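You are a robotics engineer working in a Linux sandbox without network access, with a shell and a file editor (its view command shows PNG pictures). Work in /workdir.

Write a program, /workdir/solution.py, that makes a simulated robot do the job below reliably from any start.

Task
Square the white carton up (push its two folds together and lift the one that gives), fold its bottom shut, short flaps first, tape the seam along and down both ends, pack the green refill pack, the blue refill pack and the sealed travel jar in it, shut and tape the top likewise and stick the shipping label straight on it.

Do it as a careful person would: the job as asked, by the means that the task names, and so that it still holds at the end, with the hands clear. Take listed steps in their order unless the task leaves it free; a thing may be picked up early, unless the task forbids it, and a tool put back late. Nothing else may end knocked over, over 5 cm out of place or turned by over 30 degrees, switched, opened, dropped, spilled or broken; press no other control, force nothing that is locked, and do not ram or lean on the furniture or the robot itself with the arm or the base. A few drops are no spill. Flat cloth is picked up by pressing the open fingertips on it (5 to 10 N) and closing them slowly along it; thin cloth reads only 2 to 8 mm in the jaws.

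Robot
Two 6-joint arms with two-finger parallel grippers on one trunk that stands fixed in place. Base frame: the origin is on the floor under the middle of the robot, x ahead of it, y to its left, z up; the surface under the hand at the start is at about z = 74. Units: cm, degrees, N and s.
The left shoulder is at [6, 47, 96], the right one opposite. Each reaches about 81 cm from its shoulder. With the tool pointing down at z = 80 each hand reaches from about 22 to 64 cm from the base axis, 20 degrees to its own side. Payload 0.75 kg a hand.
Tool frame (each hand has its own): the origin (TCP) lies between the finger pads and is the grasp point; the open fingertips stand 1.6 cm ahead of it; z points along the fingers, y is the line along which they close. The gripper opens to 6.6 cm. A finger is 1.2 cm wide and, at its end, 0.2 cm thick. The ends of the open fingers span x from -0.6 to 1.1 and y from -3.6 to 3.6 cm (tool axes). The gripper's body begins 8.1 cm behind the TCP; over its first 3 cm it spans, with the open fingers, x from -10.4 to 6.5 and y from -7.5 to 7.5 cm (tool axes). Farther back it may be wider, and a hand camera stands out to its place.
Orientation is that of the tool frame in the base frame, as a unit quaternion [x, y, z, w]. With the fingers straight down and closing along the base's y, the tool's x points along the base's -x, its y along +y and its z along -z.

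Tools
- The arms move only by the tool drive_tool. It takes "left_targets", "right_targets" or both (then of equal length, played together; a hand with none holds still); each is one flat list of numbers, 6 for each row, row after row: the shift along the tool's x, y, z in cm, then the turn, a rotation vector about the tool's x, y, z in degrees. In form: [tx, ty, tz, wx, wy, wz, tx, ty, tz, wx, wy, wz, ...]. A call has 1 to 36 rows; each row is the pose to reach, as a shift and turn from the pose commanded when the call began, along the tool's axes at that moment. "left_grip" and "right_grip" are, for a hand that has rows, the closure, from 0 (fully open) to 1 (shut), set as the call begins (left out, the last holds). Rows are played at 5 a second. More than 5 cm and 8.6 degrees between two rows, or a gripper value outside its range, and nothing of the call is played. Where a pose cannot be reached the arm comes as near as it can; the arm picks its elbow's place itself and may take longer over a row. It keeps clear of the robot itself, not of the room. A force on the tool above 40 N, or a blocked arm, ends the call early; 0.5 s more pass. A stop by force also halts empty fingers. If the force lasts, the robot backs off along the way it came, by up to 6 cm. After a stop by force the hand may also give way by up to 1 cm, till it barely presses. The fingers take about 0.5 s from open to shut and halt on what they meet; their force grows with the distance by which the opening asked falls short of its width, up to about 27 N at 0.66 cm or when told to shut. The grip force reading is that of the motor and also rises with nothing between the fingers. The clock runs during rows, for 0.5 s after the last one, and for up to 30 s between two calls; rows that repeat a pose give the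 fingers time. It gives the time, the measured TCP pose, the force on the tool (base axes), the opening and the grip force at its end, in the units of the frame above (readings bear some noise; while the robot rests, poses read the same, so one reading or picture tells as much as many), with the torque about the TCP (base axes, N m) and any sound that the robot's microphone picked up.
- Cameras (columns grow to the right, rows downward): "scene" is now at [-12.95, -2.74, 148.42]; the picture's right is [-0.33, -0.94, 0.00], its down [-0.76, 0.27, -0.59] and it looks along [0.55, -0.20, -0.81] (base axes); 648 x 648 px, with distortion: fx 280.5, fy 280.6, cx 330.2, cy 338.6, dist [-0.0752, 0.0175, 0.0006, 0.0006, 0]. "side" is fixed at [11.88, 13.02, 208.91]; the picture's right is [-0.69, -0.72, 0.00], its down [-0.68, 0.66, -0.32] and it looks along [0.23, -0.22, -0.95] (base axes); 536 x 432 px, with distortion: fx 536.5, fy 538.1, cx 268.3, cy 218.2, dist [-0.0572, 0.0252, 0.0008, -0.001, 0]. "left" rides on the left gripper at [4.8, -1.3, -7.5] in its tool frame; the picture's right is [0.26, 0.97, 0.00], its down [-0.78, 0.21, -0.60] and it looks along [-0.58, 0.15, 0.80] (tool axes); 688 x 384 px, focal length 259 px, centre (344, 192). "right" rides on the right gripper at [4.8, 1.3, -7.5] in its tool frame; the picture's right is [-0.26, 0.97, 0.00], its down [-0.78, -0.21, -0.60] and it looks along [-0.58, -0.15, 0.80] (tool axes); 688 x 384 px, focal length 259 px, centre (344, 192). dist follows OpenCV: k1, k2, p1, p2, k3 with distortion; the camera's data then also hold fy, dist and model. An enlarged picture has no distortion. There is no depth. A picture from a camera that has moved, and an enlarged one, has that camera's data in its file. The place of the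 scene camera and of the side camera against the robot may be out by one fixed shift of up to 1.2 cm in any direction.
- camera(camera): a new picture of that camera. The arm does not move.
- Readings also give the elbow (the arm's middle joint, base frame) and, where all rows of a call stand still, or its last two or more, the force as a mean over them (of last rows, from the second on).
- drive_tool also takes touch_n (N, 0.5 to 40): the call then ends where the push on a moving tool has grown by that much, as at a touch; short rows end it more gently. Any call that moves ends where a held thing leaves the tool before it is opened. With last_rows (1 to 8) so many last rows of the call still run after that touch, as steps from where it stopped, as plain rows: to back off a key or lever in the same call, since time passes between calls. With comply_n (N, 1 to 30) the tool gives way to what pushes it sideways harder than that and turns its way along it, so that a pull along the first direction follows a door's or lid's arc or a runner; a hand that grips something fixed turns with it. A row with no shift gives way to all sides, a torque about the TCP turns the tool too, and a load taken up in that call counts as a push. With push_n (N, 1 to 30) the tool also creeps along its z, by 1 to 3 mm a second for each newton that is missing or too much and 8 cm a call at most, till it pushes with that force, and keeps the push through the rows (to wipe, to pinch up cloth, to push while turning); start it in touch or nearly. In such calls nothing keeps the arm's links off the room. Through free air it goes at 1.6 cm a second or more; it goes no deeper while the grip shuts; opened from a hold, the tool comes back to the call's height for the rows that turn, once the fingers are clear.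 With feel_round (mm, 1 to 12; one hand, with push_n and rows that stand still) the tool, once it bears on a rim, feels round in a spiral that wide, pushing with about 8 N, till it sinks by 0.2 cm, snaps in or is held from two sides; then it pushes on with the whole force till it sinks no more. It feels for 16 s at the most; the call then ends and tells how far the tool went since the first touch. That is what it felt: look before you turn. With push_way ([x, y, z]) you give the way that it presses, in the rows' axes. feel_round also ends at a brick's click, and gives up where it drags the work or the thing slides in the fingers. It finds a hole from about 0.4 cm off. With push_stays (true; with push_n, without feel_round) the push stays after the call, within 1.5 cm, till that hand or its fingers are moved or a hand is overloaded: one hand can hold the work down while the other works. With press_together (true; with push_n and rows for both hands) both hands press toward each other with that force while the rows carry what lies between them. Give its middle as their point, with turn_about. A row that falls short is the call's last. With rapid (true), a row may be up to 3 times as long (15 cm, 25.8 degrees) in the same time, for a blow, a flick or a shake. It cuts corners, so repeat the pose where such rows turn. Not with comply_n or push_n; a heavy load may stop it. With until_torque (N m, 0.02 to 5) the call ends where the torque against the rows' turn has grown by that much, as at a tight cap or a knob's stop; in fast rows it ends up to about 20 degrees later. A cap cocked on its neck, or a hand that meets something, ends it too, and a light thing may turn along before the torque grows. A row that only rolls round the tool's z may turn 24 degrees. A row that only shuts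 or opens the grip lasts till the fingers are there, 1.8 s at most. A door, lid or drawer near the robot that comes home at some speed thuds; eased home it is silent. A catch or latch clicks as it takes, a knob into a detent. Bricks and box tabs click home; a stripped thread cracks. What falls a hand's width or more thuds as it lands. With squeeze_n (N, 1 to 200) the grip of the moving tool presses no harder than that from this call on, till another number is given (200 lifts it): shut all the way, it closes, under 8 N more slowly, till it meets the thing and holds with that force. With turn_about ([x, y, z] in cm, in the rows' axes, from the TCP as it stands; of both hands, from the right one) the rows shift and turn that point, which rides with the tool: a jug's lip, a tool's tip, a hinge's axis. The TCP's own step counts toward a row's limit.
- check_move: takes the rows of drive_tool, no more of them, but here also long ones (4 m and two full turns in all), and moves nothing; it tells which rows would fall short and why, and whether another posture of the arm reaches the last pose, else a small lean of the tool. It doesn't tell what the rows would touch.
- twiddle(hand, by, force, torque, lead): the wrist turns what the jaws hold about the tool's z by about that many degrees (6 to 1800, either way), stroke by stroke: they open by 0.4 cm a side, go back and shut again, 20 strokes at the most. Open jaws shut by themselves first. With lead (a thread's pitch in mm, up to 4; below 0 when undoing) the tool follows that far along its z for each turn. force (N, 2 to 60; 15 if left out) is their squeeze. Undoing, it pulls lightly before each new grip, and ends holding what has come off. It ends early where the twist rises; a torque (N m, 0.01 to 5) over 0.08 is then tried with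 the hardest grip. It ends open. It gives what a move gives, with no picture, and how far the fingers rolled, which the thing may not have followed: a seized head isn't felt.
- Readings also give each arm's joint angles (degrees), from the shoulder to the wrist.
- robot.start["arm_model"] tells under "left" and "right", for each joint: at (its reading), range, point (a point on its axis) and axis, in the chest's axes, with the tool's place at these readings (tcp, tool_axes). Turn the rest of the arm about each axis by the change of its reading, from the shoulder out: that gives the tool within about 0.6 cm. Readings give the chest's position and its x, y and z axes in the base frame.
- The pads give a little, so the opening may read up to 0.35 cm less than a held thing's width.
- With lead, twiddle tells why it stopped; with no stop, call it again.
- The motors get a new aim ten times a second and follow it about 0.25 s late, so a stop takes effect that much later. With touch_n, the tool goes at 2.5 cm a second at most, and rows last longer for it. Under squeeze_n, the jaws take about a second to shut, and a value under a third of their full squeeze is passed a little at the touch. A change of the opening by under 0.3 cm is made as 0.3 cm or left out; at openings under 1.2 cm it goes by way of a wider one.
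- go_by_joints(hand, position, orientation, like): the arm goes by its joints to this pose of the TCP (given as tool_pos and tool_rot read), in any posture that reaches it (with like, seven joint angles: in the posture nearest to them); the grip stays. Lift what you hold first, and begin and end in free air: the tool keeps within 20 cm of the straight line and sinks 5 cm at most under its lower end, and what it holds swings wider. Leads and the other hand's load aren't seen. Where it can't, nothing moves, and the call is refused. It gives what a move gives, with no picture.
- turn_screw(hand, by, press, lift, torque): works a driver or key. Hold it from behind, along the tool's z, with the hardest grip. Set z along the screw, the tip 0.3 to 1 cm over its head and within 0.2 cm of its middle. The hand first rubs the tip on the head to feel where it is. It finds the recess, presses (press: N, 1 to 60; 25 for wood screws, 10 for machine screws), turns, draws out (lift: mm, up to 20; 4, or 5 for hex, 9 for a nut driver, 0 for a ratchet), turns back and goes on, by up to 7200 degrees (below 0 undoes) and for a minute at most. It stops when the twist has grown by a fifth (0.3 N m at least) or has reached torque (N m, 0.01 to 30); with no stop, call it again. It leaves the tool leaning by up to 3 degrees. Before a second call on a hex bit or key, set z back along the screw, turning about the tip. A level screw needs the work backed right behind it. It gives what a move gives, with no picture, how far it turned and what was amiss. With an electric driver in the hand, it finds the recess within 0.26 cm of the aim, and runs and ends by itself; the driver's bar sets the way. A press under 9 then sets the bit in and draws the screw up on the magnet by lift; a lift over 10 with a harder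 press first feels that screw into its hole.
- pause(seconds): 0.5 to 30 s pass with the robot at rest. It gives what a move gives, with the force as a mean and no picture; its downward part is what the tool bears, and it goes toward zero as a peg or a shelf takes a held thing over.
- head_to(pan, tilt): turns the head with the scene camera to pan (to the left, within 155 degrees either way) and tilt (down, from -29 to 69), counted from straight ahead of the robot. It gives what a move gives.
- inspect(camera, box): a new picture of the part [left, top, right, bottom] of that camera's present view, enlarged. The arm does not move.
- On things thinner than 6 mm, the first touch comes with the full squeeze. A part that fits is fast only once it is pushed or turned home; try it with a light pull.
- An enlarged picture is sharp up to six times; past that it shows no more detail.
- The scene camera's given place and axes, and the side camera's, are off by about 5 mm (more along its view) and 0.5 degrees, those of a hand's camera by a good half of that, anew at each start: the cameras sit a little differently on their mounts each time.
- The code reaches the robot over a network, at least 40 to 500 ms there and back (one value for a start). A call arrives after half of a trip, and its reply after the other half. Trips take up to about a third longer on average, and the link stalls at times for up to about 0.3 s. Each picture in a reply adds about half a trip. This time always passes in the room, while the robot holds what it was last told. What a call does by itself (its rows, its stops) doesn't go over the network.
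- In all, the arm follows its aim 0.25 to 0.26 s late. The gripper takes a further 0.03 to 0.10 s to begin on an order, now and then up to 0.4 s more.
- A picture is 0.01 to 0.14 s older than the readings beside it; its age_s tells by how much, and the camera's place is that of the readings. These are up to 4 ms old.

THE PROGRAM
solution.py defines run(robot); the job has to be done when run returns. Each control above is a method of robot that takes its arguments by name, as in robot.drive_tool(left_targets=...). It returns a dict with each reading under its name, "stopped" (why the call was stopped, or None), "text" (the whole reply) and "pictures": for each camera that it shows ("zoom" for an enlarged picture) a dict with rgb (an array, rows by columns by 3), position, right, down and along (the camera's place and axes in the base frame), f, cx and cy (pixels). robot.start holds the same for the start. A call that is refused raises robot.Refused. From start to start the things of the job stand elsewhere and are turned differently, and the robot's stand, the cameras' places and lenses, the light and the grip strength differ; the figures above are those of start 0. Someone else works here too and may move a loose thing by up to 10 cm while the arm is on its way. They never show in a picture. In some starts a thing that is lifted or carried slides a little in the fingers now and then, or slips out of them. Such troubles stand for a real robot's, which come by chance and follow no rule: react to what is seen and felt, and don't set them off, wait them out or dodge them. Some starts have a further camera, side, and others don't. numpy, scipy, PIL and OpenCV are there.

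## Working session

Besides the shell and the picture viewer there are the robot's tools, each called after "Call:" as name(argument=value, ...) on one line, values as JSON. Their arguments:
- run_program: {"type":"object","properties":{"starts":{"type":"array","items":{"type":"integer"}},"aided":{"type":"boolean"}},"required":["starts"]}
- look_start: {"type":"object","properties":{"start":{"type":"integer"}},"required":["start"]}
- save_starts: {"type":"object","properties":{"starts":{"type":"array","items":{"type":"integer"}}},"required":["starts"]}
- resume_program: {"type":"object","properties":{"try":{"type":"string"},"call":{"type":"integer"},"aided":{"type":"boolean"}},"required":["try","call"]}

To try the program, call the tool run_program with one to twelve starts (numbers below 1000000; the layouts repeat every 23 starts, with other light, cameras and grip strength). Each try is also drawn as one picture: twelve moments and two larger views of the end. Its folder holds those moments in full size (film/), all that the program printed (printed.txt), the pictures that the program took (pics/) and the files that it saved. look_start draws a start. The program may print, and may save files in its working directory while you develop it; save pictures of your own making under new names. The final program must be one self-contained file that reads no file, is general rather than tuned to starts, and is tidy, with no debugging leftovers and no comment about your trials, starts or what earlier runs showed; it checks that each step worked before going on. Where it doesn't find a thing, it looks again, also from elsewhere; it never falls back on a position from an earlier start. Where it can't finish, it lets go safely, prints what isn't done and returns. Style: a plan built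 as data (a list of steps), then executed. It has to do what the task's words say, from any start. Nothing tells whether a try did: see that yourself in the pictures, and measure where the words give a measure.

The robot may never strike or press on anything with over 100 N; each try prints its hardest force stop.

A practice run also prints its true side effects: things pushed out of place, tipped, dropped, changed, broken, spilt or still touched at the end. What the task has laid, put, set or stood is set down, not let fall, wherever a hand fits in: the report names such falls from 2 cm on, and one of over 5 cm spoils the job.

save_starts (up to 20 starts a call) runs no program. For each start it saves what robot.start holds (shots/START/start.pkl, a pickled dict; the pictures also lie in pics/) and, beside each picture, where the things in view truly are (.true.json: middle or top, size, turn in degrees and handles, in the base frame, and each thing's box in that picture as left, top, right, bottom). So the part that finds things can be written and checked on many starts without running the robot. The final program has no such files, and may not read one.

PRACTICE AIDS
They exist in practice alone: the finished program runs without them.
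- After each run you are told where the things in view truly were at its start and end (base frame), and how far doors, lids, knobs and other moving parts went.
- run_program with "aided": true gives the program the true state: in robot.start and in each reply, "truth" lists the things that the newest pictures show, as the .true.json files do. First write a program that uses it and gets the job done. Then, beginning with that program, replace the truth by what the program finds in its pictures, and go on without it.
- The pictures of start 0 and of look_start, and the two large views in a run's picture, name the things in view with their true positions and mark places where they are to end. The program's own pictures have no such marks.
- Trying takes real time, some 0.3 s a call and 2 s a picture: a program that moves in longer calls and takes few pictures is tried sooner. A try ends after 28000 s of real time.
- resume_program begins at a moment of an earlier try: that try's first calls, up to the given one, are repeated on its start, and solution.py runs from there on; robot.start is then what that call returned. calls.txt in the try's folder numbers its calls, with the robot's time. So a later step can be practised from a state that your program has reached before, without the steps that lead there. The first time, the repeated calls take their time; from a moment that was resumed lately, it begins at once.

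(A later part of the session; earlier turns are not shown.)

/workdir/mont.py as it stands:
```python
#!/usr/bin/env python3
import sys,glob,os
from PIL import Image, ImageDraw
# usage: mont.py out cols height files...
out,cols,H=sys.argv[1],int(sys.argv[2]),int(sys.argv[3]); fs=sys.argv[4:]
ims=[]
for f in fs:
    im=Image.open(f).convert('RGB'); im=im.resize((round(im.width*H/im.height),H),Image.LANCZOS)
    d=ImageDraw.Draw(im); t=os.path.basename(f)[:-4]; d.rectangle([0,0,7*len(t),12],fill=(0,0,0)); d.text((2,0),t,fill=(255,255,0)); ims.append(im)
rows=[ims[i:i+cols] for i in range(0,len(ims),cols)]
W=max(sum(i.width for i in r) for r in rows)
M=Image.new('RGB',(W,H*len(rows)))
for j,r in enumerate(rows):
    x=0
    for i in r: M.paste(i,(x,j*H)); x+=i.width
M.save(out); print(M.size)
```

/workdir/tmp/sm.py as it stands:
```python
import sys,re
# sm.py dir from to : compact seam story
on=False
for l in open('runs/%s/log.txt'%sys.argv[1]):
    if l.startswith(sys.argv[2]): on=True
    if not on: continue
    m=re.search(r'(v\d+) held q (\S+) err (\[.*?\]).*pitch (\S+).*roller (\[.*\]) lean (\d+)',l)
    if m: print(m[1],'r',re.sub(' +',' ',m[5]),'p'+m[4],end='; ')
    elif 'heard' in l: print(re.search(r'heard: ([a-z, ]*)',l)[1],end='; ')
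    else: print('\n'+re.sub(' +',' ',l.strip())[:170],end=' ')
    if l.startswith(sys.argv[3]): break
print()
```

Call:
run_program(starts=[1216,1202,1196,1198,1200,1203,1204,1206,1210,1218], aided=true)

```text
start 1216: the program ran to its end; ended at 1470 s after 708 calls; force stops 0; side effects: none; picture: runs/155_start1216/film.png
truly, at the start (base frame, cm): white carton middle [34.3, -27.7, 74.2], turned -76.0 degrees; refill pack middle [25.2, 10.7, 76.0], turned -135.0 degrees; white carton inside top [29.0, -29.0, 81.8], turned -76.0 degrees; refill pack middle [27.7, -3.8, 76.0], turned -168.0 degrees; sealed travel jar middle [37.9, 23.2, 79.1], turned -118.0 degrees; shipping label middle [42.4, -0.1, 81.5], turned -73.0 degrees; label feeder middle [44.9, 0.6, 77.7], turned -73.0 degrees; white carton left wall middle [33.5, -24.3, 74.8], turned to 2.0 degrees (shut 90.0, open 0.0); white carton left bottom flap middle [24.3, -26.6, 74.8], turned to 0.0 degrees (shut 90.0, open 0.0); white carton front bottom flap middle [24.7, -30.1, 74.2], turned to 0.0 degrees (shut 90.0, open 0.0); white carton left top flap middle [42.7, -22.0, 74.8], turned to 0.0 degrees (shut 90.0, open 0.0); white carton back wall middle [37.9, -42.3, 75.1], turned to 178.0 degrees (shut 90.0, open 0.0); white carton front top flap middle [43.9, -25.3, 74.2], turned to 0.0 degrees (shut 90.0, open 0.0); white carton back bottom flap middle [28.3, -44.6, 75.1], turned to 0.0 degrees (shut 90.0, open 0.0); white carton back top flap middle [47.5, -39.9, 75.1], turned to 0.0 degrees (shut 90.0, open 0.0)
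truly, at the end (base frame, cm): white carton middle [44.2, -21.1, 80.2], turned -78.0 degrees; refill pack middle [35.7, -15.7, 76.7], turned 7.0 degrees; white carton inside top [36.7, -22.6, 74.8], turned -78.0 degrees; refill pack middle [38.8, -29.3, 76.7], turned 18.0 degrees; sealed travel jar middle [38.6, -22.3, 79.5], turned -105.0 degrees; shipping label middle [39.5, -22.2, 86.5], turned -169.0 degrees; blue tape gun middle [43.1, -61.5, 76.9], turned -9.0 degrees
truly, parts that move: white carton left wall turns from 90 (shut) to 0 (open) degrees: 2 at the start, 2 to 135 on the way, 89.8 at the end; white carton left bottom flap turns from 90 (shut) to 0 (open) degrees: 0 at the start, 0 to 172 on the way, 89.7 at the end; white carton front bottom flap turns from 90 (shut) to 0 (open) degrees: 0 at the start, -1.1 to 91.5 on the way, 90 at the end; white carton left top flap turns from 90 (shut) to 0 (open) degrees: 0 at the start, -0.9 to 160.7 on the way, 99.3 at the end; white carton back wall turns from 90 (shut) to 0 (open) degrees: 178 at the start, 45 to 178 on the way, 90.2 at the end; white carton front top flap turns from 90 (shut) to 0 (open) degrees: 0 at the start, -88.3 to 91.1 on the way, 90.9 at the end; white carton back bottom flap turns from 90 (shut) to 0 (open) degrees: 0 at the start, -6.3 to 91.6 on the way, 90 at the end; white carton back top flap turns from 90 (shut) to 0 (open) degrees: 0 at the start, -2.6 to 91 on the way, 90.7 at the end
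end 708 The carton is packed, taped and labelled.

start 1202: the program ran to its end; ended at 845 s after 350 calls; force stops 1, the hardest at 40 N; side effects: none; picture: runs/155_start1202/film.png
truly, at the start (base frame, cm): refill pack middle [32.7, -15.0, 76.0], turned -104.0 degrees; white carton inside top [48.2, -18.2, 81.8], turned -92.0 degrees; refill pack middle [31.2, -0.3, 76.0], turned -91.0 degrees; sealed travel jar middle [32.5, 17.5, 79.1], turned 90.0 degrees; shipping label middle [52.8, 2.6, 81.5], turned -59.0 degrees; label feeder middle [55.0, 3.9, 77.7], turned -59.0 degrees; white carton front bottom flap middle [43.7, -18.0, 74.2], turned to 0.0 degrees (shut 90.0, open 0.0); white carton back bottom flap middle [43.1, -33.0, 75.1], turned to 0.0 degrees (shut 90.0, open 0.0); white carton left bottom flap middle [44.3, -14.5, 74.8], turned to 0.0 degrees (shut 90.0, open 0.0); white carton back wall middle [53.0, -33.4, 75.1], turned to 178.0 degrees (shut 90.0, open 0.0); white carton left wall middle [53.8, -14.9, 74.8], turned to 2.0 degrees (shut 90.0, open 0.0); white carton left top flap middle [63.3, -15.3, 74.8], turned to 0.0 degrees (shut 90.0, open 0.0); white carton front top flap middle [63.5, -18.9, 74.2], turned to 0.0 degrees (shut 90.0, open 0.0); white carton back top flap middle [62.9, -33.8, 75.1], turned to 0.0 degrees (shut 90.0, open 0.0)
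truly, at the end (base frame, cm): white carton middle [19.8, -11.7, 87.0], turned -97.0 degrees; refill pack middle [34.6, 25.5, 76.0], turned -180.0 degrees; white carton inside top [27.1, -12.6, 92.8], turned -97.0 degrees; refill pack middle [47.7, 33.6, 76.0], turned 0.0 degrees; sealed travel jar middle [59.8, 33.7, 79.1], turned 90.0 degrees; shipping label middle [52.8, 2.6, 81.5], turned -59.0 degrees
truly, parts that move: white carton front bottom flap turns from 90 (shut) to 0 (open) degrees: 0 at the start, 0 to 91 on the way, 50.1 at the end; white carton back bottom flap turns from 90 (shut) to 0 (open) degrees: 0 at the start, -6.1 to 10.4 on the way, 6.4 at the end; white carton left bottom flap turns from 90 (shut) to 0 (open) degrees: 0 at the start, 0 to 172 on the way, 100.3 at the end; white carton back wall turns from 90 (shut) to 0 (open) degrees: 178 at the start, 45 to 178 on the way, 92.6 at the end; white carton left wall turns from 90 (shut) to 0 (open) degrees: 2 at the start, 2 to 135 on the way, 87.4 at the end; white carton left top flap turns from 90 (shut) to 0 (open) degrees: 0 at the start, -5.9 to 5.4 on the way, 1.5 at the end; white carton front top flap turns from 90 (shut) to 0 (open) degrees: 0 at the start, -13.6 to 1.5 on the way, -1.7 at the end; white carton back top flap turns from 90 (shut) to 0 (open) degrees: 0 at the start, -9.4 to 10.2 on the way, -0.8 at the end
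TROUBLE 7 shut_long_flaps () Trouble('the carton is not to be seen') [('fold_long_flaps', 1782), ('see_standing', 2533), ('see_standing', 1160)] call 195
TROUBLE 7 shut_long_flaps () Trouble('the long flaps are not shut') [('shut_long_flaps', 1813)] call 234
TROUBLE 7 shut_long_flaps () Trouble('the carton is not to be seen') [('shut_long_flaps', 1810), ('see_standing', 2533), ('see_standing', 1160)] call 276
TROUBLE 7 shut_long_flaps () Trouble('the long flaps are not shut') [('shut_long_flaps', 1813)] call 341
end 350 Not done: shut and tape the bottom; turn it over; spread its far flap; pack the green refill pack; p

start 1196: the program ran to its end; ended at 1482 s after 714 calls; force stops 0; side effects: none; picture: runs/155_start1196/film.png
truly, at the start (base frame, cm): white carton middle [47.8, -23.3, 74.2], turned -80.0 degrees; refill pack middle [31.2, 4.2, 76.0], turned -88.0 degrees; white carton inside top [42.4, -24.3, 81.8], turned -80.0 degrees; refill pack middle [40.9, 2.7, 76.0], turned 113.0 degrees; sealed travel jar middle [41.4, 14.2, 79.1], turned -78.0 degrees; shipping label middle [55.4, 3.3, 81.5], turned -67.0 degrees; label feeder middle [57.8, 4.3, 77.7], turned -67.0 degrees; white carton left bottom flap middle [37.8, -21.5, 74.8], turned to 0.0 degrees (shut 90.0, open 0.0); white carton front bottom flap middle [38.0, -25.1, 74.2], turned to 0.0 degrees (shut 90.0, open 0.0); white carton back bottom flap middle [40.7, -39.8, 75.1], turned to 0.0 degrees (shut 90.0, open 0.0); white carton left wall middle [47.1, -19.9, 74.8], turned to 2.0 degrees (shut 90.0, open 0.0); white carton back wall middle [50.4, -38.1, 75.1], turned to 178.0 degrees (shut 90.0, open 0.0); white carton left top flap middle [56.5, -18.2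, 74.8], turned to 0.0 degrees (shut 90.0, open 0.0)
truly, at the end (base frame, cm): white carton middle [44.9, -19.3, 80.2], turned -66.0 degrees; refill pack middle [35.5, -16.1, 76.7], turned 22.0 degrees; white carton inside top [37.9, -22.4, 74.8], turned -66.0 degrees; refill pack middle [41.9, -28.7, 76.7], turned 28.0 degrees; sealed travel jar middle [40.1, -22.2, 79.5], turned -53.0 degrees; shipping label middle [40.8, -21.7, 86.5], turned -156.0 degrees
truly, parts that move: white carton left bottom flap turns from 90 (shut) to 0 (open) degrees: 0 at the start, 0 to 172 on the way, 89.7 at the end; white carton front bottom flap turns from 90 (shut) to 0 (open) degrees: 0 at the start, 0 to 91.4 on the way, 90 at the end; white carton back bottom flap turns from 90 (shut) to 0 (open) degrees: 0 at the start, -2.1 to 91.5 on the way, 90 at the end; white carton left wall turns from 90 (shut) to 0 (open) degrees: 2 at the start, 2 to 135 on the way, 89.7 at the end; white carton back wall turns from 90 (shut) to 0 (open) degrees: 178 at the start, 45 to 178 on the way, 90.3 at the end; white carton left top flap turns from 90 (shut) to 0 (open) degrees: 0 at the start, 0 to 161.5 on the way, 99.8 at the end; white carton front top flap turns from 90 (shut) to 0 (open) degrees: 0 at the start, -80.7 to 91.1 on the way, 90.9 at the end; white carton back top flap turns from 90 (shut) to 0 (open) degrees: 0 at the start, -3.6 to 91.1 on the way, 90.8 at the end
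end 714 The carton is packed, taped and labelled.

start 1198: the program ran to its end; ended at 1445 s after 715 calls; force stops 0; side effects: none; picture: runs/155_start1198/film.png
truly, at the start (base frame, cm): white carton middle [40.0, -17.5, 74.2], turned -90.0 degrees; refill pack middle [27.5, 5.0, 76.0], turned -86.0 degrees; white carton inside top [34.5, -17.5, 81.8], turned -90.0 degrees; refill pack middle [39.4, 0.4, 76.0], turned -115.0 degrees; sealed travel jar middle [32.7, 24.2, 79.1], turned 90.0 degrees; shipping label middle [50.0, 9.0, 81.5], turned -90.0 degrees; white carton left bottom flap middle [30.5, -14.0, 74.8], turned to 0.0 degrees (shut 90.0, open 0.0); white carton front bottom flap middle [30.1, -17.5, 74.2], turned to 0.0 degrees (shut 90.0, open 0.0); white carton left wall middle [40.0, -14.0, 74.8], turned to 2.0 degrees (shut 90.0, open 0.0); white carton back bottom flap middle [30.1, -32.5, 75.1], turned to 0.0 degrees (shut 90.0, open 0.0); white carton back wall middle [40.0, -32.5, 75.1], turned to 178.0 degrees (shut 90.0, open 0.0); white carton left top flap middle [49.5, -14.0, 74.8], turned to 0.0 degrees (shut 90.0, open 0.0); white carton front top flap middle [49.9, -17.5, 74.2], turned to 0.0 degrees (shut 90.0, open 0.0); label feeder middle [52.6, 9.0, 77.7], turned -90.0 degrees; white carton back top flap middle [49.9, -32.5, 75.1], turned to 0.0 degrees (shut 90.0, open 0.0)
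truly, at the end (base frame, cm): white carton middle [39.3, -14.4, 80.2], turned -100.0 degrees; refill pack middle [33.3, -6.6, 76.7], turned -10.0 degrees; white carton inside top [31.8, -13.1, 74.8], turned -100.0 degrees; refill pack middle [31.2, -21.1, 76.7], turned 174.0 degrees; sealed travel jar middle [33.2, -14.0, 79.5], turned 81.0 degrees; shipping label middle [34.7, -13.8, 86.5], turned 170.0 degrees; blue tape gun middle [40.1, -57.8, 76.9], turned 11.0 degrees
truly, parts that move: white carton left bottom flap turns from 90 (shut) to 0 (open) degrees: 0 at the start, 0 to 165.8 on the way, 89.7 at the end; white carton front bottom flap turns from 90 (shut) to 0 (open) degrees: 0 at the start, -1 to 90.7 on the way, 90 at the end; white carton left wall turns from 90 (shut) to 0 (open) degrees: 2 at the start, 2 to 135 on the way, 88.5 at the end; white carton back bottom flap turns from 90 (shut) to 0 (open) degrees: 0 at the start, -7.5 to 90.9 on the way, 90 at the end; white carton back wall turns from 90 (shut) to 0 (open) degrees: 178 at the start, 45 to 178 on the way, 91.5 at the end; white carton left top flap turns from 90 (shut) to 0 (open) degrees: 0 at the start, 0 to 161 on the way, 97.5 at the end; white carton front top flap turns from 90 (shut) to 0 (open) degrees: 0 at the start, -90.6 to 91 on the way, 90.5 at the end; white carton back top flap turns from 90 (shut) to 0 (open) degrees: 0 at the start, -4.2 to 90.7 on the way, 90.2 at the end
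end 715 The carton is packed, taped and labelled.

start 1200: the program ran to its end; ended at 1515 s after 688 calls; force stops 0; side effects: none; picture: runs/155_start1200/film.png
truly, at the start (base frame, cm): white carton middle [41.8, -15.2, 74.2], turned -83.0 degrees; refill pack middle [27.1, 10.4, 76.0], turned -79.0 degrees; white carton inside top [36.3, -15.9, 81.8], turned -83.0 degrees; refill pack middle [36.3, 15.5, 76.0], turned 77.0 degrees; sealed travel jar middle [42.0, 28.5, 79.1], turned 160.0 degrees; shipping label middle [46.7, 13.5, 81.5], turned -83.0 degrees; label feeder middle [49.3, 13.8, 77.7], turned -83.0 degrees; white carton left bottom flap middle [31.9, -12.9, 74.8], turned to 0.0 degrees (shut 90.0, open 0.0); white carton left wall middle [41.3, -11.7, 74.8], turned to 2.0 degrees (shut 90.0, open 0.0); white carton front bottom flap middle [32.0, -16.4, 74.2], turned to 0.0 degrees (shut 90.0, open 0.0); white carton left top flap middle [50.7, -10.4, 74.8], turned to 0.0 degrees (shut 90.0, open 0.0); white carton front top flap middle [51.6, -13.9, 74.2], turned to 0.0 degrees (shut 90.0, open 0.0); white carton back bottom flap middle [33.9, -31.3, 75.1], turned to 0.0 degrees (shut 90.0, open 0.0); white carton back wall middle [43.7, -30.0, 75.1], turned to 178.0 degrees (shut 90.0, open 0.0); white carton back top flap middle [53.5, -28.7, 75.1], turned to 0.0 degrees (shut 90.0, open 0.0); leaflet middle [69.8, -19.6, 87.3], turned -87.0 degrees
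truly, at the end (base frame, cm): white carton middle [40.0, -13.0, 80.2], turned -94.0 degrees; refill pack middle [33.2, -5.8, 76.7], turned -6.0 degrees; white carton inside top [32.4, -12.6, 74.8], turned -94.0 degrees; refill pack middle [32.6, -19.5, 76.7], turned -1.0 degrees; sealed travel jar middle [34.3, -12.8, 79.5], turned 157.0 degrees; shipping label middle [35.4, -12.8, 86.5], turned 176.0 degrees
truly, parts that move: white carton left bottom flap turns from 90 (shut) to 0 (open) degrees: 0 at the start, 0 to 172 on the way, 89.7 at the end; white carton left wall turns from 90 (shut) to 0 (open) degrees: 2 at the start, 2 to 135 on the way, 89.6 at the end; white carton front bottom flap turns from 90 (shut) to 0 (open) degrees: 0 at the start, -1.5 to 91.4 on the way, 90 at the end; white carton left top flap turns from 90 (shut) to 0 (open) degrees: 0 at the start, 0 to 161.2 on the way, 98 at the end; white carton front top flap turns from 90 (shut) to 0 (open) degrees: 0 at the start, -77.2 to 90.9 on the way, 90.8 at the end; white carton back bottom flap turns from 90 (shut) to 0 (open) degrees: 0 at the start, -7.9 to 91.5 on the way, 90 at the end; white carton back wall turns from 90 (shut) to 0 (open) degrees: 178 at the start, 45 to 178 on the way, 90.4 at the end; white carton back top flap turns from 90 (shut) to 0 (open) degrees: 0 at the start, -2.4 to 90.8 on the way, 90.4 at the end
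end 688 The carton is packed, taped and labelled.

start 1203: the program ran to its end; ended at 1616 s after 746 calls; force stops 0; side effects: none; picture: runs/155_start1203/film.png
truly, at the start (base frame, cm): white carton middle [42.5, -16.9, 74.2], turned -96.0 degrees; refill pack middle [26.9, 6.0, 76.0], turned -102.0 degrees; white carton inside top [37.1, -16.4, 81.8], turned -96.0 degrees; refill pack middle [37.2, 5.2, 76.0], turned -70.0 degrees; sealed travel jar middle [33.4, 33.1, 79.1], turned -39.0 degrees; shipping label middle [47.2, 9.1, 81.5], turned -84.0 degrees; label feeder middle [49.8, 9.4, 77.7], turned -84.0 degrees; white carton left bottom flap middle [33.4, -12.5, 74.8], turned to 0.0 degrees (shut 90.0, open 0.0); white carton front bottom flap middle [32.7, -16.0, 74.2], turned to 0.0 degrees (shut 90.0, open 0.0); white carton left wall middle [42.8, -13.4, 74.8], turned to 2.0 degrees (shut 90.0, open 0.0); white carton back bottom flap middle [31.2, -30.9, 75.1], turned to 0.0 degrees (shut 90.0, open 0.0); white carton back wall middle [41.0, -31.8, 75.1], turned to 178.0 degrees (shut 90.0, open 0.0); white carton left top flap middle [52.3, -14.3, 74.8], turned to 0.0 degrees (shut 90.0, open 0.0); white carton front top flap middle [52.3, -17.9, 74.2], turned to 0.0 degrees (shut 90.0, open 0.0)
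truly, at the end (base frame, cm): white carton middle [40.5, -14.2, 80.2], turned -97.0 degrees; refill pack middle [34.1, -6.8, 76.7], turned -11.0 degrees; white carton inside top [32.9, -13.2, 74.8], turned -97.0 degrees; sealed travel jar middle [34.8, -14.1, 79.5], turned -43.0 degrees; shipping label middle [35.5, -13.8, 86.5], turned 172.0 degrees; blue tape gun middle [42.9, -55.8, 76.9], turned 7.0 degrees
truly, parts that move: white carton left bottom flap turns from 90 (shut) to 0 (open) degrees: 0 at the start, 0 to 172 on the way, 89.7 at the end; white carton front bottom flap turns from 90 (shut) to 0 (open) degrees: 0 at the start, -1.5 to 90.8 on the way, 90 at the end; white carton left wall turns from 90 (shut) to 0 (open) degrees: 2 at the start, 2 to 135 on the way, 88.5 at the end; white carton back bottom flap turns from 90 (shut) to 0 (open) degrees: 0 at the start, -9.3 to 91 on the way, 90 at the end; white carton back wall turns from 90 (shut) to 0 (open) degrees: 178 at the start, 45 to 178 on the way, 91.5 at the end; white carton left top flap turns from 90 (shut) to 0 (open) degrees: 0 at the start, -0.8 to 161.8 on the way, 98.3 at the end; white carton front top flap turns from 90 (shut) to 0 (open) degrees: 0 at the start, -88.8 to 91 on the way, 90.7 at the end; white carton back top flap turns from 90 (shut) to 0 (open) degrees: 0 at the start, -3.3 to 90.7 on the way, 90.5 at the end
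TROUBLE 2 clear_goods () Trouble('the blue pack has slipped out of the hand') [('travel', 450), ('play', 2504), ('play', 320)] call 115
end 746 The carton is packed, taped and labelled.

start 1204: the program ran to its end; ended at 1557 s after 786 calls; force stops 0; side effects: none; picture: runs/155_start1204/film.png
truly, at the start (base frame, cm): white carton middle [49.0, -15.4, 74.2], turned -83.0 degrees; refill pack middle [28.0, 1.1, 76.0], turned -72.0 degrees; white carton inside top [43.6, -16.0, 81.8], turned -83.0 degrees; refill pack middle [37.4, 7.6, 76.0], turned -89.0 degrees; sealed travel jar middle [37.5, 25.2, 79.1], turned -176.0 degrees; shipping label middle [47.3, 14.7, 81.5], turned -108.0 degrees; label feeder middle [49.8, 13.9, 77.7], turned -108.0 degrees; white carton left bottom flap middle [39.2, -13.0, 74.8], turned to 0.0 degrees (shut 90.0, open 0.0); white carton front bottom flap middle [39.2, -16.6, 74.2], turned to 0.0 degrees (shut 90.0, open 0.0); white carton back bottom flap middle [41.0, -31.5, 75.1], turned to 0.0 degrees (shut 90.0, open 0.0); white carton left wall middle [48.6, -11.9, 74.8], turned to 2.0 degrees (shut 90.0, open 0.0); white carton back wall middle [50.8, -30.3, 75.1], turned to 178.0 degrees (shut 90.0, open 0.0); white carton left top flap middle [58.0, -10.8, 74.8], turned to 0.0 degrees (shut 90.0, open 0.0); white carton front top flap middle [58.8, -14.2, 74.2], turned to 0.0 degrees (shut 90.0, open 0.0)
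truly, at the end (base frame, cm): white carton middle [39.1, -12.4, 80.2], turned -96.0 degrees; refill pack middle [32.6, -4.9, 76.7], turned -6.0 degrees; white carton inside top [31.5, -11.6, 74.8], turned -96.0 degrees; sealed travel jar middle [33.1, -12.4, 79.5], turned -180.0 degrees; shipping label middle [34.4, -12.1, 86.5], turned 174.0 degrees
truly, parts that move: white carton left bottom flap turns from 90 (shut) to 0 (open) degrees: 0 at the start, 0 to 172 on the way, 89.7 at the end; white carton front bottom flap turns from 90 (shut) to 0 (open) degrees: 0 at the start, -1.5 to 91.3 on the way, 90 at the end; white carton back bottom flap turns from 90 (shut) to 0 (open) degrees: 0 at the start, -7.9 to 91.4 on the way, 90 at the end; white carton left wall turns from 90 (shut) to 0 (open) degrees: 2 at the start, 2 to 135 on the way, 89.6 at the end; white carton back wall turns from 90 (shut) to 0 (open) degrees: 178 at the start, 45 to 178 on the way, 90.4 at the end; white carton left top flap turns from 90 (shut) to 0 (open) degrees: 0 at the start, -0.3 to 161.7 on the way, 99.4 at the end; white carton front top flap turns from 90 (shut) to 0 (open) degrees: 0 at the start, -76.7 to 91.1 on the way, 90.9 at the end; white carton back top flap turns from 90 (shut) to 0 (open) degrees: 0 at the start, -2.3 to 90.9 on the way, 90.4 at the end
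end 786 The carton is packed, taped and labelled.

start 1206: the program ran to its end; ended at 1971 s after 787 calls; force stops 0; side effects: none; picture: runs/155_start1206/film.png
truly, at the start (base frame, cm): white carton middle [31.0, -12.7, 74.2], turned -75.0 degrees; refill pack middle [28.6, 12.8, 76.0], turned -54.0 degrees; white carton inside top [25.7, -14.1, 81.8], turned -75.0 degrees; refill pack middle [27.4, 30.8, 76.0], turned 111.0 degrees; sealed travel jar middle [44.6, 24.7, 79.1], turned 83.0 degrees; shipping label middle [43.1, 10.7, 81.5], turned -64.0 degrees; white carton left wall middle [30.1, -9.3, 74.8], turned to 2.0 degrees (shut 90.0, open 0.0); white carton left top flap middle [39.3, -6.9, 74.8], turned to 0.0 degrees (shut 90.0, open 0.0); white carton front top flap middle [40.6, -10.2, 74.2], turned to 0.0 degrees (shut 90.0, open 0.0); white carton left bottom flap middle [20.9, -11.8, 74.8], turned to 0.0 degrees (shut 90.0, open 0.0); white carton front bottom flap middle [21.4, -15.3, 74.2], turned to 0.0 degrees (shut 90.0, open 0.0); white carton back wall middle [34.8, -27.2, 75.1], turned to 178.0 degrees (shut 90.0, open 0.0); white carton back top flap middle [44.4, -24.7, 75.1], turned to 0.0 degrees (shut 90.0, open 0.0); white carton back bottom flap middle [25.3, -29.8, 75.1], turned to 0.0 degrees (shut 90.0, open 0.0); label feeder middle [45.5, 11.9, 77.7], turned -64.0 degrees; leaflet middle [72.7, -18.5, 87.3], turned -80.0 degrees
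truly, at the end (base frame, cm): white carton middle [43.6, -14.6, 80.2], turned -96.0 degrees; refill pack middle [37.0, -7.4, 76.7], turned -7.0 degrees; white carton inside top [36.0, -13.8, 74.8], turned -96.0 degrees; refill pack middle [36.2, -21.4, 76.7], turned 1.0 degrees; sealed travel jar middle [38.0, -14.9, 79.5], turned 75.0 degrees; shipping label middle [38.7, -14.3, 86.5], turned 173.0 degrees; blue tape gun middle [33.7, -55.7, 76.9], turned 20.0 degrees
truly, parts that move: white carton left wall turns from 90 (shut) to 0 (open) degrees: 2 at the start, 2 to 135 on the way, 88.5 at the end; white carton left top flap turns from 90 (shut) to 0 (open) degrees: 0 at the start, -1.5 to 161.7 on the way, 97.9 at the end; white carton front top flap turns from 90 (shut) to 0 (open) degrees: 0 at the start, -89.2 to 91 on the way, 90.6 at the end; white carton left bottom flap turns from 90 (shut) to 0 (open) degrees: 0 at the start, 0 to 172 on the way, 89.7 at the end; white carton front bottom flap turns from 90 (shut) to 0 (open) degrees: 0 at the start, -1.5 to 90.9 on the way, 90 at the end; white carton back wall turns from 90 (shut) to 0 (open) degrees: 178 at the start, 45 to 178 on the way, 91.5 at the end; white carton back top flap turns from 90 (shut) to 0 (open) degrees: 0 at the start, -2.9 to 90.7 on the way, 90.5 at the end; white carton back bottom flap turns from 90 (shut) to 0 (open) degrees: 0 at the start, -2 to 91 on the way, 90 at the end
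TROUBLE 17 pack ('green pack', -1) Trouble('the green pack has slipped out of the hand') [('travel', 450), ('play', 2504), ('play', 320)] call 409
TROUBLE 21 shut_long_flaps () Trouble('the right arm was stopped on its way') [('shut_long_flaps', 1806), ('park', 460), ('travel', 452)] call 536
end 787 The carton is packed, taped and labelled.

start 1210: the program ran to its end; ended at 1584 s after 679 calls; force stops 0; side effects: none; picture: runs/155_start1210/film.png
truly, at the start (base frame, cm): white carton middle [45.4, -7.8, 74.2], turned -77.0 degrees; refill pack middle [26.5, 11.5, 76.0], turned -77.0 degrees; white carton inside top [40.1, -9.0, 81.8], turned -77.0 degrees; refill pack middle [42.4, 14.2, 76.0], turned -33.0 degrees; sealed travel jar middle [30.2, 25.6, 79.1], turned 49.0 degrees; shipping label middle [56.1, 14.5, 81.5], turned -93.0 degrees; white carton left bottom flap middle [35.4, -6.6, 74.8], turned to 0.0 degrees (shut 90.0, open 0.0); white carton front bottom flap middle [35.8, -10.1, 74.2], turned to 0.0 degrees (shut 90.0, open 0.0); white carton back bottom flap middle [39.3, -24.6, 75.1], turned to 0.0 degrees (shut 90.0, open 0.0); white carton left wall middle [44.6, -4.4, 74.8], turned to 2.0 degrees (shut 90.0, open 0.0); white carton back wall middle [48.9, -22.4, 75.1], turned to 178.0 degrees (shut 90.0, open 0.0); label feeder middle [58.7, 14.4, 77.7], turned -93.0 degrees; white carton left top flap middle [53.8, -2.2, 74.8], turned to 0.0 degrees (shut 90.0, open 0.0); white carton front top flap middle [55.0, -5.5, 74.2], turned to 0.0 degrees (shut 90.0, open 0.0); white carton back top flap middle [58.5, -20.1, 75.1], turned to 0.0 degrees (shut 90.0, open 0.0)
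truly, at the end (base frame, cm): white carton middle [40.0, -14.2, 80.2], turned -96.0 degrees; refill pack middle [33.4, -7.0, 76.7], turned -9.0 degrees; white carton inside top [32.4, -13.3, 74.8], turned -96.0 degrees; refill pack middle [30.7, -21.1, 76.7], turned -1.0 degrees; sealed travel jar middle [34.1, -14.0, 79.5], turned 44.0 degrees; shipping label middle [34.9, -14.0, 86.5], turned 173.0 degrees; blue tape gun middle [40.9, -52.7, 76.9], turned 24.0 degrees
truly, parts that move: white carton left bottom flap turns from 90 (shut) to 0 (open) degrees: 0 at the start, 0 to 172 on the way, 89.7 at the end; white carton front bottom flap turns from 90 (shut) to 0 (open) degrees: 0 at the start, -1.5 to 91.1 on the way, 90 at the end; white carton back bottom flap turns from 90 (shut) to 0 (open) degrees: 0 at the start, -8.2 to 91.4 on the way, 90 at the end; white carton left wall turns from 90 (shut) to 0 (open) degrees: 2 at the start, 2 to 135 on the way, 89.2 at the end; white carton back wall turns from 90 (shut) to 0 (open) degrees: 178 at the start, 45 to 178 on the way, 90.8 at the end; white carton left top flap turns from 90 (shut) to 0 (open) degrees: 0 at the start, -1.5 to 162.1 on the way, 100.9 at the end; white carton front top flap turns from 90 (shut) to 0 (open) degrees: 0 at the start, -65.8 to 91.2 on the way, 90.9 at the end; white carton back top flap turns from 90 (shut) to 0 (open) degrees: 0 at the start, -3 to 91.1 on the way, 90.4 at the end
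end 679 The carton is packed, taped and labelled.

start 1218: the program ran to its end; ended at 1022 s after 519 calls; force stops 0; side effects: none; picture: runs/155_start1218/film.png
truly, at the start (base frame, cm): white carton middle [42.1, -14.7, 74.2], turned -85.0 degrees; refill pack middle [31.9, 12.3, 76.0], turned -68.0 degrees; white carton inside top [36.7, -15.2, 81.8], turned -85.0 degrees; refill pack middle [43.1, 13.0, 76.0], turned -95.0 degrees; sealed travel jar middle [45.4, 26.3, 79.1], turned 179.0 degrees; shipping label middle [53.7, 14.9, 81.5], turned -110.0 degrees; white carton left bottom flap middle [32.4, -12.1, 74.8], turned to 0.0 degrees (shut 90.0, open 0.0); white carton front bottom flap middle [32.3, -15.6, 74.2], turned to 0.0 degrees (shut 90.0, open 0.0); white carton left wall middle [41.8, -11.2, 74.8], turned to 2.0 degrees (shut 90.0, open 0.0); label feeder middle [56.1, 14.0, 77.7], turned -110.0 degrees; white carton left top flap middle [51.3, -10.3, 74.8], turned to 0.0 degrees (shut 90.0, open 0.0); white carton back bottom flap middle [33.7, -30.5, 75.1], turned to 0.0 degrees (shut 90.0, open 0.0); white carton front top flap middle [52.0, -13.8, 74.2], turned to 0.0 degrees (shut 90.0, open 0.0); white carton back wall middle [43.5, -29.6, 75.1], turned to 178.0 degrees (shut 90.0, open 0.0); white carton back top flap middle [53.4, -28.7, 75.1], turned to 0.0 degrees (shut 90.0, open 0.0)
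truly, at the end (base frame, cm): white carton middle [39.9, -13.3, 89.5], turned -90.0 degrees; refill pack middle [34.8, 37.5, 76.0], turned 0.0 degrees; white carton inside top [45.4, -13.3, 81.9], turned -90.0 degrees; refill pack middle [49.9, 37.8, 76.0], turned 179.0 degrees; sealed travel jar middle [60.2, 37.7, 79.1], turned 179.0 degrees; shipping label middle [53.7, 14.9, 81.5], turned -110.0 degrees
truly, parts that move: white carton left bottom flap turns from 90 (shut) to 0 (open) degrees: 0 at the start, 0 to 172 on the way, 98.4 at the end; white carton front bottom flap turns from 90 (shut) to 0 (open) degrees: 0 at the start, 0 to 94.6 on the way, 55.3 at the end; white carton left wall turns from 90 (shut) to 0 (open) degrees: 2 at the start, 2 to 135 on the way, 87.4 at the end; white carton left top flap turns from 90 (shut) to 0 (open) degrees: 0 at the start, 0 to 3.5 on the way, 1.3 at the end; white carton back bottom flap turns from 90 (shut) to 0 (open) degrees: 0 at the start, -7.6 to 91.2 on the way, 52.2 at the end; white carton front top flap turns from 90 (shut) to 0 (open) degrees: 0 at the start, -1.4 to 5.4 on the way, 1.2 at the end; white carton back wall turns from 90 (shut) to 0 (open) degrees: 178 at the start, 45 to 178 on the way, 92.6 at the end; white carton back top flap turns from 90 (shut) to 0 (open) degrees: 0 at the start, -2.6 to 2.6 on the way, 1.1 at the end
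TROUBLE 9 reach_wall () Trouble('the roller does not get to its place') [('reach_wall', 1939), ('centre_roller', 1929)] call 240
TROUBLE 11 tape_top () Trouble('the tape does not take on the seam') [('tape_top', 2016)] call 442
TROUBLE 7 shut_long_flaps () Trouble('the long flaps are not shut') [('shut_long_flaps', 1813)] call 489
TROUBLE 7 shut_long_flaps () Trouble('the long flaps are not shut') [('shut_long_flaps', 1813)] call 508
end 519 Not done: shut and tape the bottom; turn it over; spread its far flap; pack the green refill pack; p
```

```bash
cd /workdir; python3 tmp/sm.py 155_start1202 '#4 ' 'Not done' | cut -c1-175 | head -40; python3 mont.py tmp/m.png 4 330 $(ls runs/155_start1202/v0*_{top,trouble}.png | sort | head -12)
```

```text
#4 square_up done: call 160 t=337 cpu 8 margin 0.7 rss 359 
v15 lying (39.3 -24.9 74.0 y-89) sh 86 q 0.64 true (39.8 -24.8 y-89) z 81.8 sh 86 
v16 lying (39.4 -24.9 74.0 y-89) sh 86 q 0.64 true (39.8 -24.8 y-89) z 81.8 sh 86 
v17 top (32.3 -13.3 93.7 y-90) sh 85 [ 1. -0. 3. -4.] q 0.57 true (32.9 -13.1 y-89) z 93.6 tilt 0 sh 84 bbf=-1 fbf=0 lbf=0 rbf=0 
#5 stand_up done: call 171 t=366 cpu 6 margin 0.9 rss 359 
v18 top (32.3 -13.3 93.7 y-90) sh 85 [ 1. 0. 3. -4.] q 0.58 true (32.9 -13.1 y-89) z 93.6 tilt 0 sh 84 bbf=-1 fbf=0 lbf=0 rbf=0 
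v19 top (33.2 -12.9 93.7 y-90) sh 90 [108. 113. 3. -4.] q 0.56 true (33.6 -12.8 y-88) z 93.6 tilt 0 sh 87 bbf=-1 fbf=0 lbf=112 rbf=112 
#6 fold_short_flaps done: call 183 t=404 cpu 5 margin 0.9 rss 359 
v20 top (34.9 -12.4 93.7 y-100) sh 90 [108. 113. 5. 92.] q 0.34 true (28.7 -12.2 y-99) z 93.9 tilt 2 sh 87 bbf=8 fbf=4 lbf=103 rbf=104 
v21 top (34.9 -12.4 93.7 y-100) sh 90 [108. 113. 35. 92.] q 0.23 true (28.0 -12.1 y-108) z 93.5 tilt 3 sh 90 bbf=7 fbf=19 lbf=100 rbf=104 
TROUBLE 7 shut_long_flaps () Trouble('the carton is not to be seen') [('fold_long_flaps', 1782), ('see_standing', 2533), ('see_standing', 1160)] call 195 
at l tip [ 33.2 -15.6 101.4] err [-0.1 0.1 -0.2] F [-3.6 14. -0.4] w 0.0 ease 3.9 
at r tip [ 37.3 -19.8 90.4] err [ 0.1 0.1 -1.8] F [1.9 0.5 4. ] w 6.59 ease 9.1 
Could not shut and tape the bottom: the carton is not to be seen. 
withdrawn right 
withdrawn left 
v23 top (27.8 -12.3 93.7 y-109) sh 90 [108. 113. 13. 55.] q 0.29 
v24 top (27.8 -12.5 93.7 y-109) sh 90 [108. 113. 13. 55.] q 0.30 true (28.0 -12.2 y-108) z 93.5 tilt 3 sh 89 bbf=7 fbf=19 lbf=100 rbf=104 
v25 top (32.9 -12.8 93.7 y-88) sh 90 [108. 113. 13. 55.] q 0.41 
v26 top (33.1 -14.0 93.7 y-95) sh 90 [108. 113. 31. 71.] q 0.41 true (27.8 -13.3 y-93) z 93.4 tilt 2 sh 87 bbf=8 fbf=20 lbf=100 rbf=104 
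v27 top (29.3 -12.7 93.7 y-89) sh 90 [108. 113. 35. 71.] q 0.27 true (27.4 -13.2 y-95) z 93.4 tilt 2 sh 90 bbf=8 fbf=19 lbf=100 rbf=104 
v28 top (28.9 -14.5 93.7 y-94) sh 90 [108. 113. 88. 71.] q 0.25 true (24.3 -13.8 y-95) z 93.5 tilt 11 sh 90 bbf=8 fbf=60 lbf=100 rbf=104 
TROUBLE 7 shut_long_flaps () Trouble('the long flaps are not shut') [('shut_long_flaps', 1813)] call 234 
at l tip [ 29.4 -17.2 96.7] err [-1.5 -0.8 0.2] F [-3.8 -2.6 18.9] w 0.0 ease 2.5 
at r tip [ 21.5 -69.9 106.1] err [-0.1 0. -0.3] F [ 1.1 -3.2 0.9] w 6.59 ease 8.3 
Could not shut and tape the bottom: the long flaps are not shut. 
withdrawn right 
withdrawn left 
v30 top (27.5 -12.9 93.7 y-100) sh 90 [108. 113. 78. 7.] q 0.34 
v31 top (27.4 -12.9 93.7 y-100) sh 90 [108. 113. 78. 7.] q 0.36 true (27.8 -12.9 y-99) z 93.4 tilt 2 sh 87 bbf=5 fbf=34 lbf=100 rbf=104 
v32 top (32.6 -12.9 93.7 y-89) sh 90 [108. 113. 78. 7.] q 0.41 
v33 top (34.9 -13.8 93.7 y-96) sh 90 [108. 113. 90. 91.] q 0.32 true (27.6 -13.1 y-95) z 93.3 tilt 2 sh 88 bbf=8 fbf=34 lbf=100 rbf=104 
v34 top (31.1 -12.7 93.7 y-92) sh 90 [108. 113. 35. 91.] q 0.31 true (27.4 -13.1 y-95) z 93.4 tilt 2 sh 90 bbf=5 fbf=48 lbf=100 rbf=104 
v35 top (31.1 -12.7 93.7 y-92) sh 90 [108. 113. 88. 91.] q 0.19 true (25.8 -13.7 y-95) z 93.5 tilt 6 sh 90 bbf=5 fbf=56 lbf=100 rbf=104 
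TROUBLE 7 shut_long_flaps () Trouble('the carton is not to be seen') [('shut_long_flaps', 1810), ('see_standing', 2533), ('see_standing', 1160)] call 276 
at l tip [ 30.4 -17.3 97.3] err [-1.8 -0.7 -0.1] F [-4.6 -4.5 17.8] w 0.0 ease 2.9 
at r tip [ 21.6 -70. 106.2] err [-0. 0. -0.2] F [ 2.8 -5.3 4.5] w 6.59 ease 8.3 
Could not shut and tape the bottom: the carton is not to be seen. 
withdrawn right 
(1320, 990)
```

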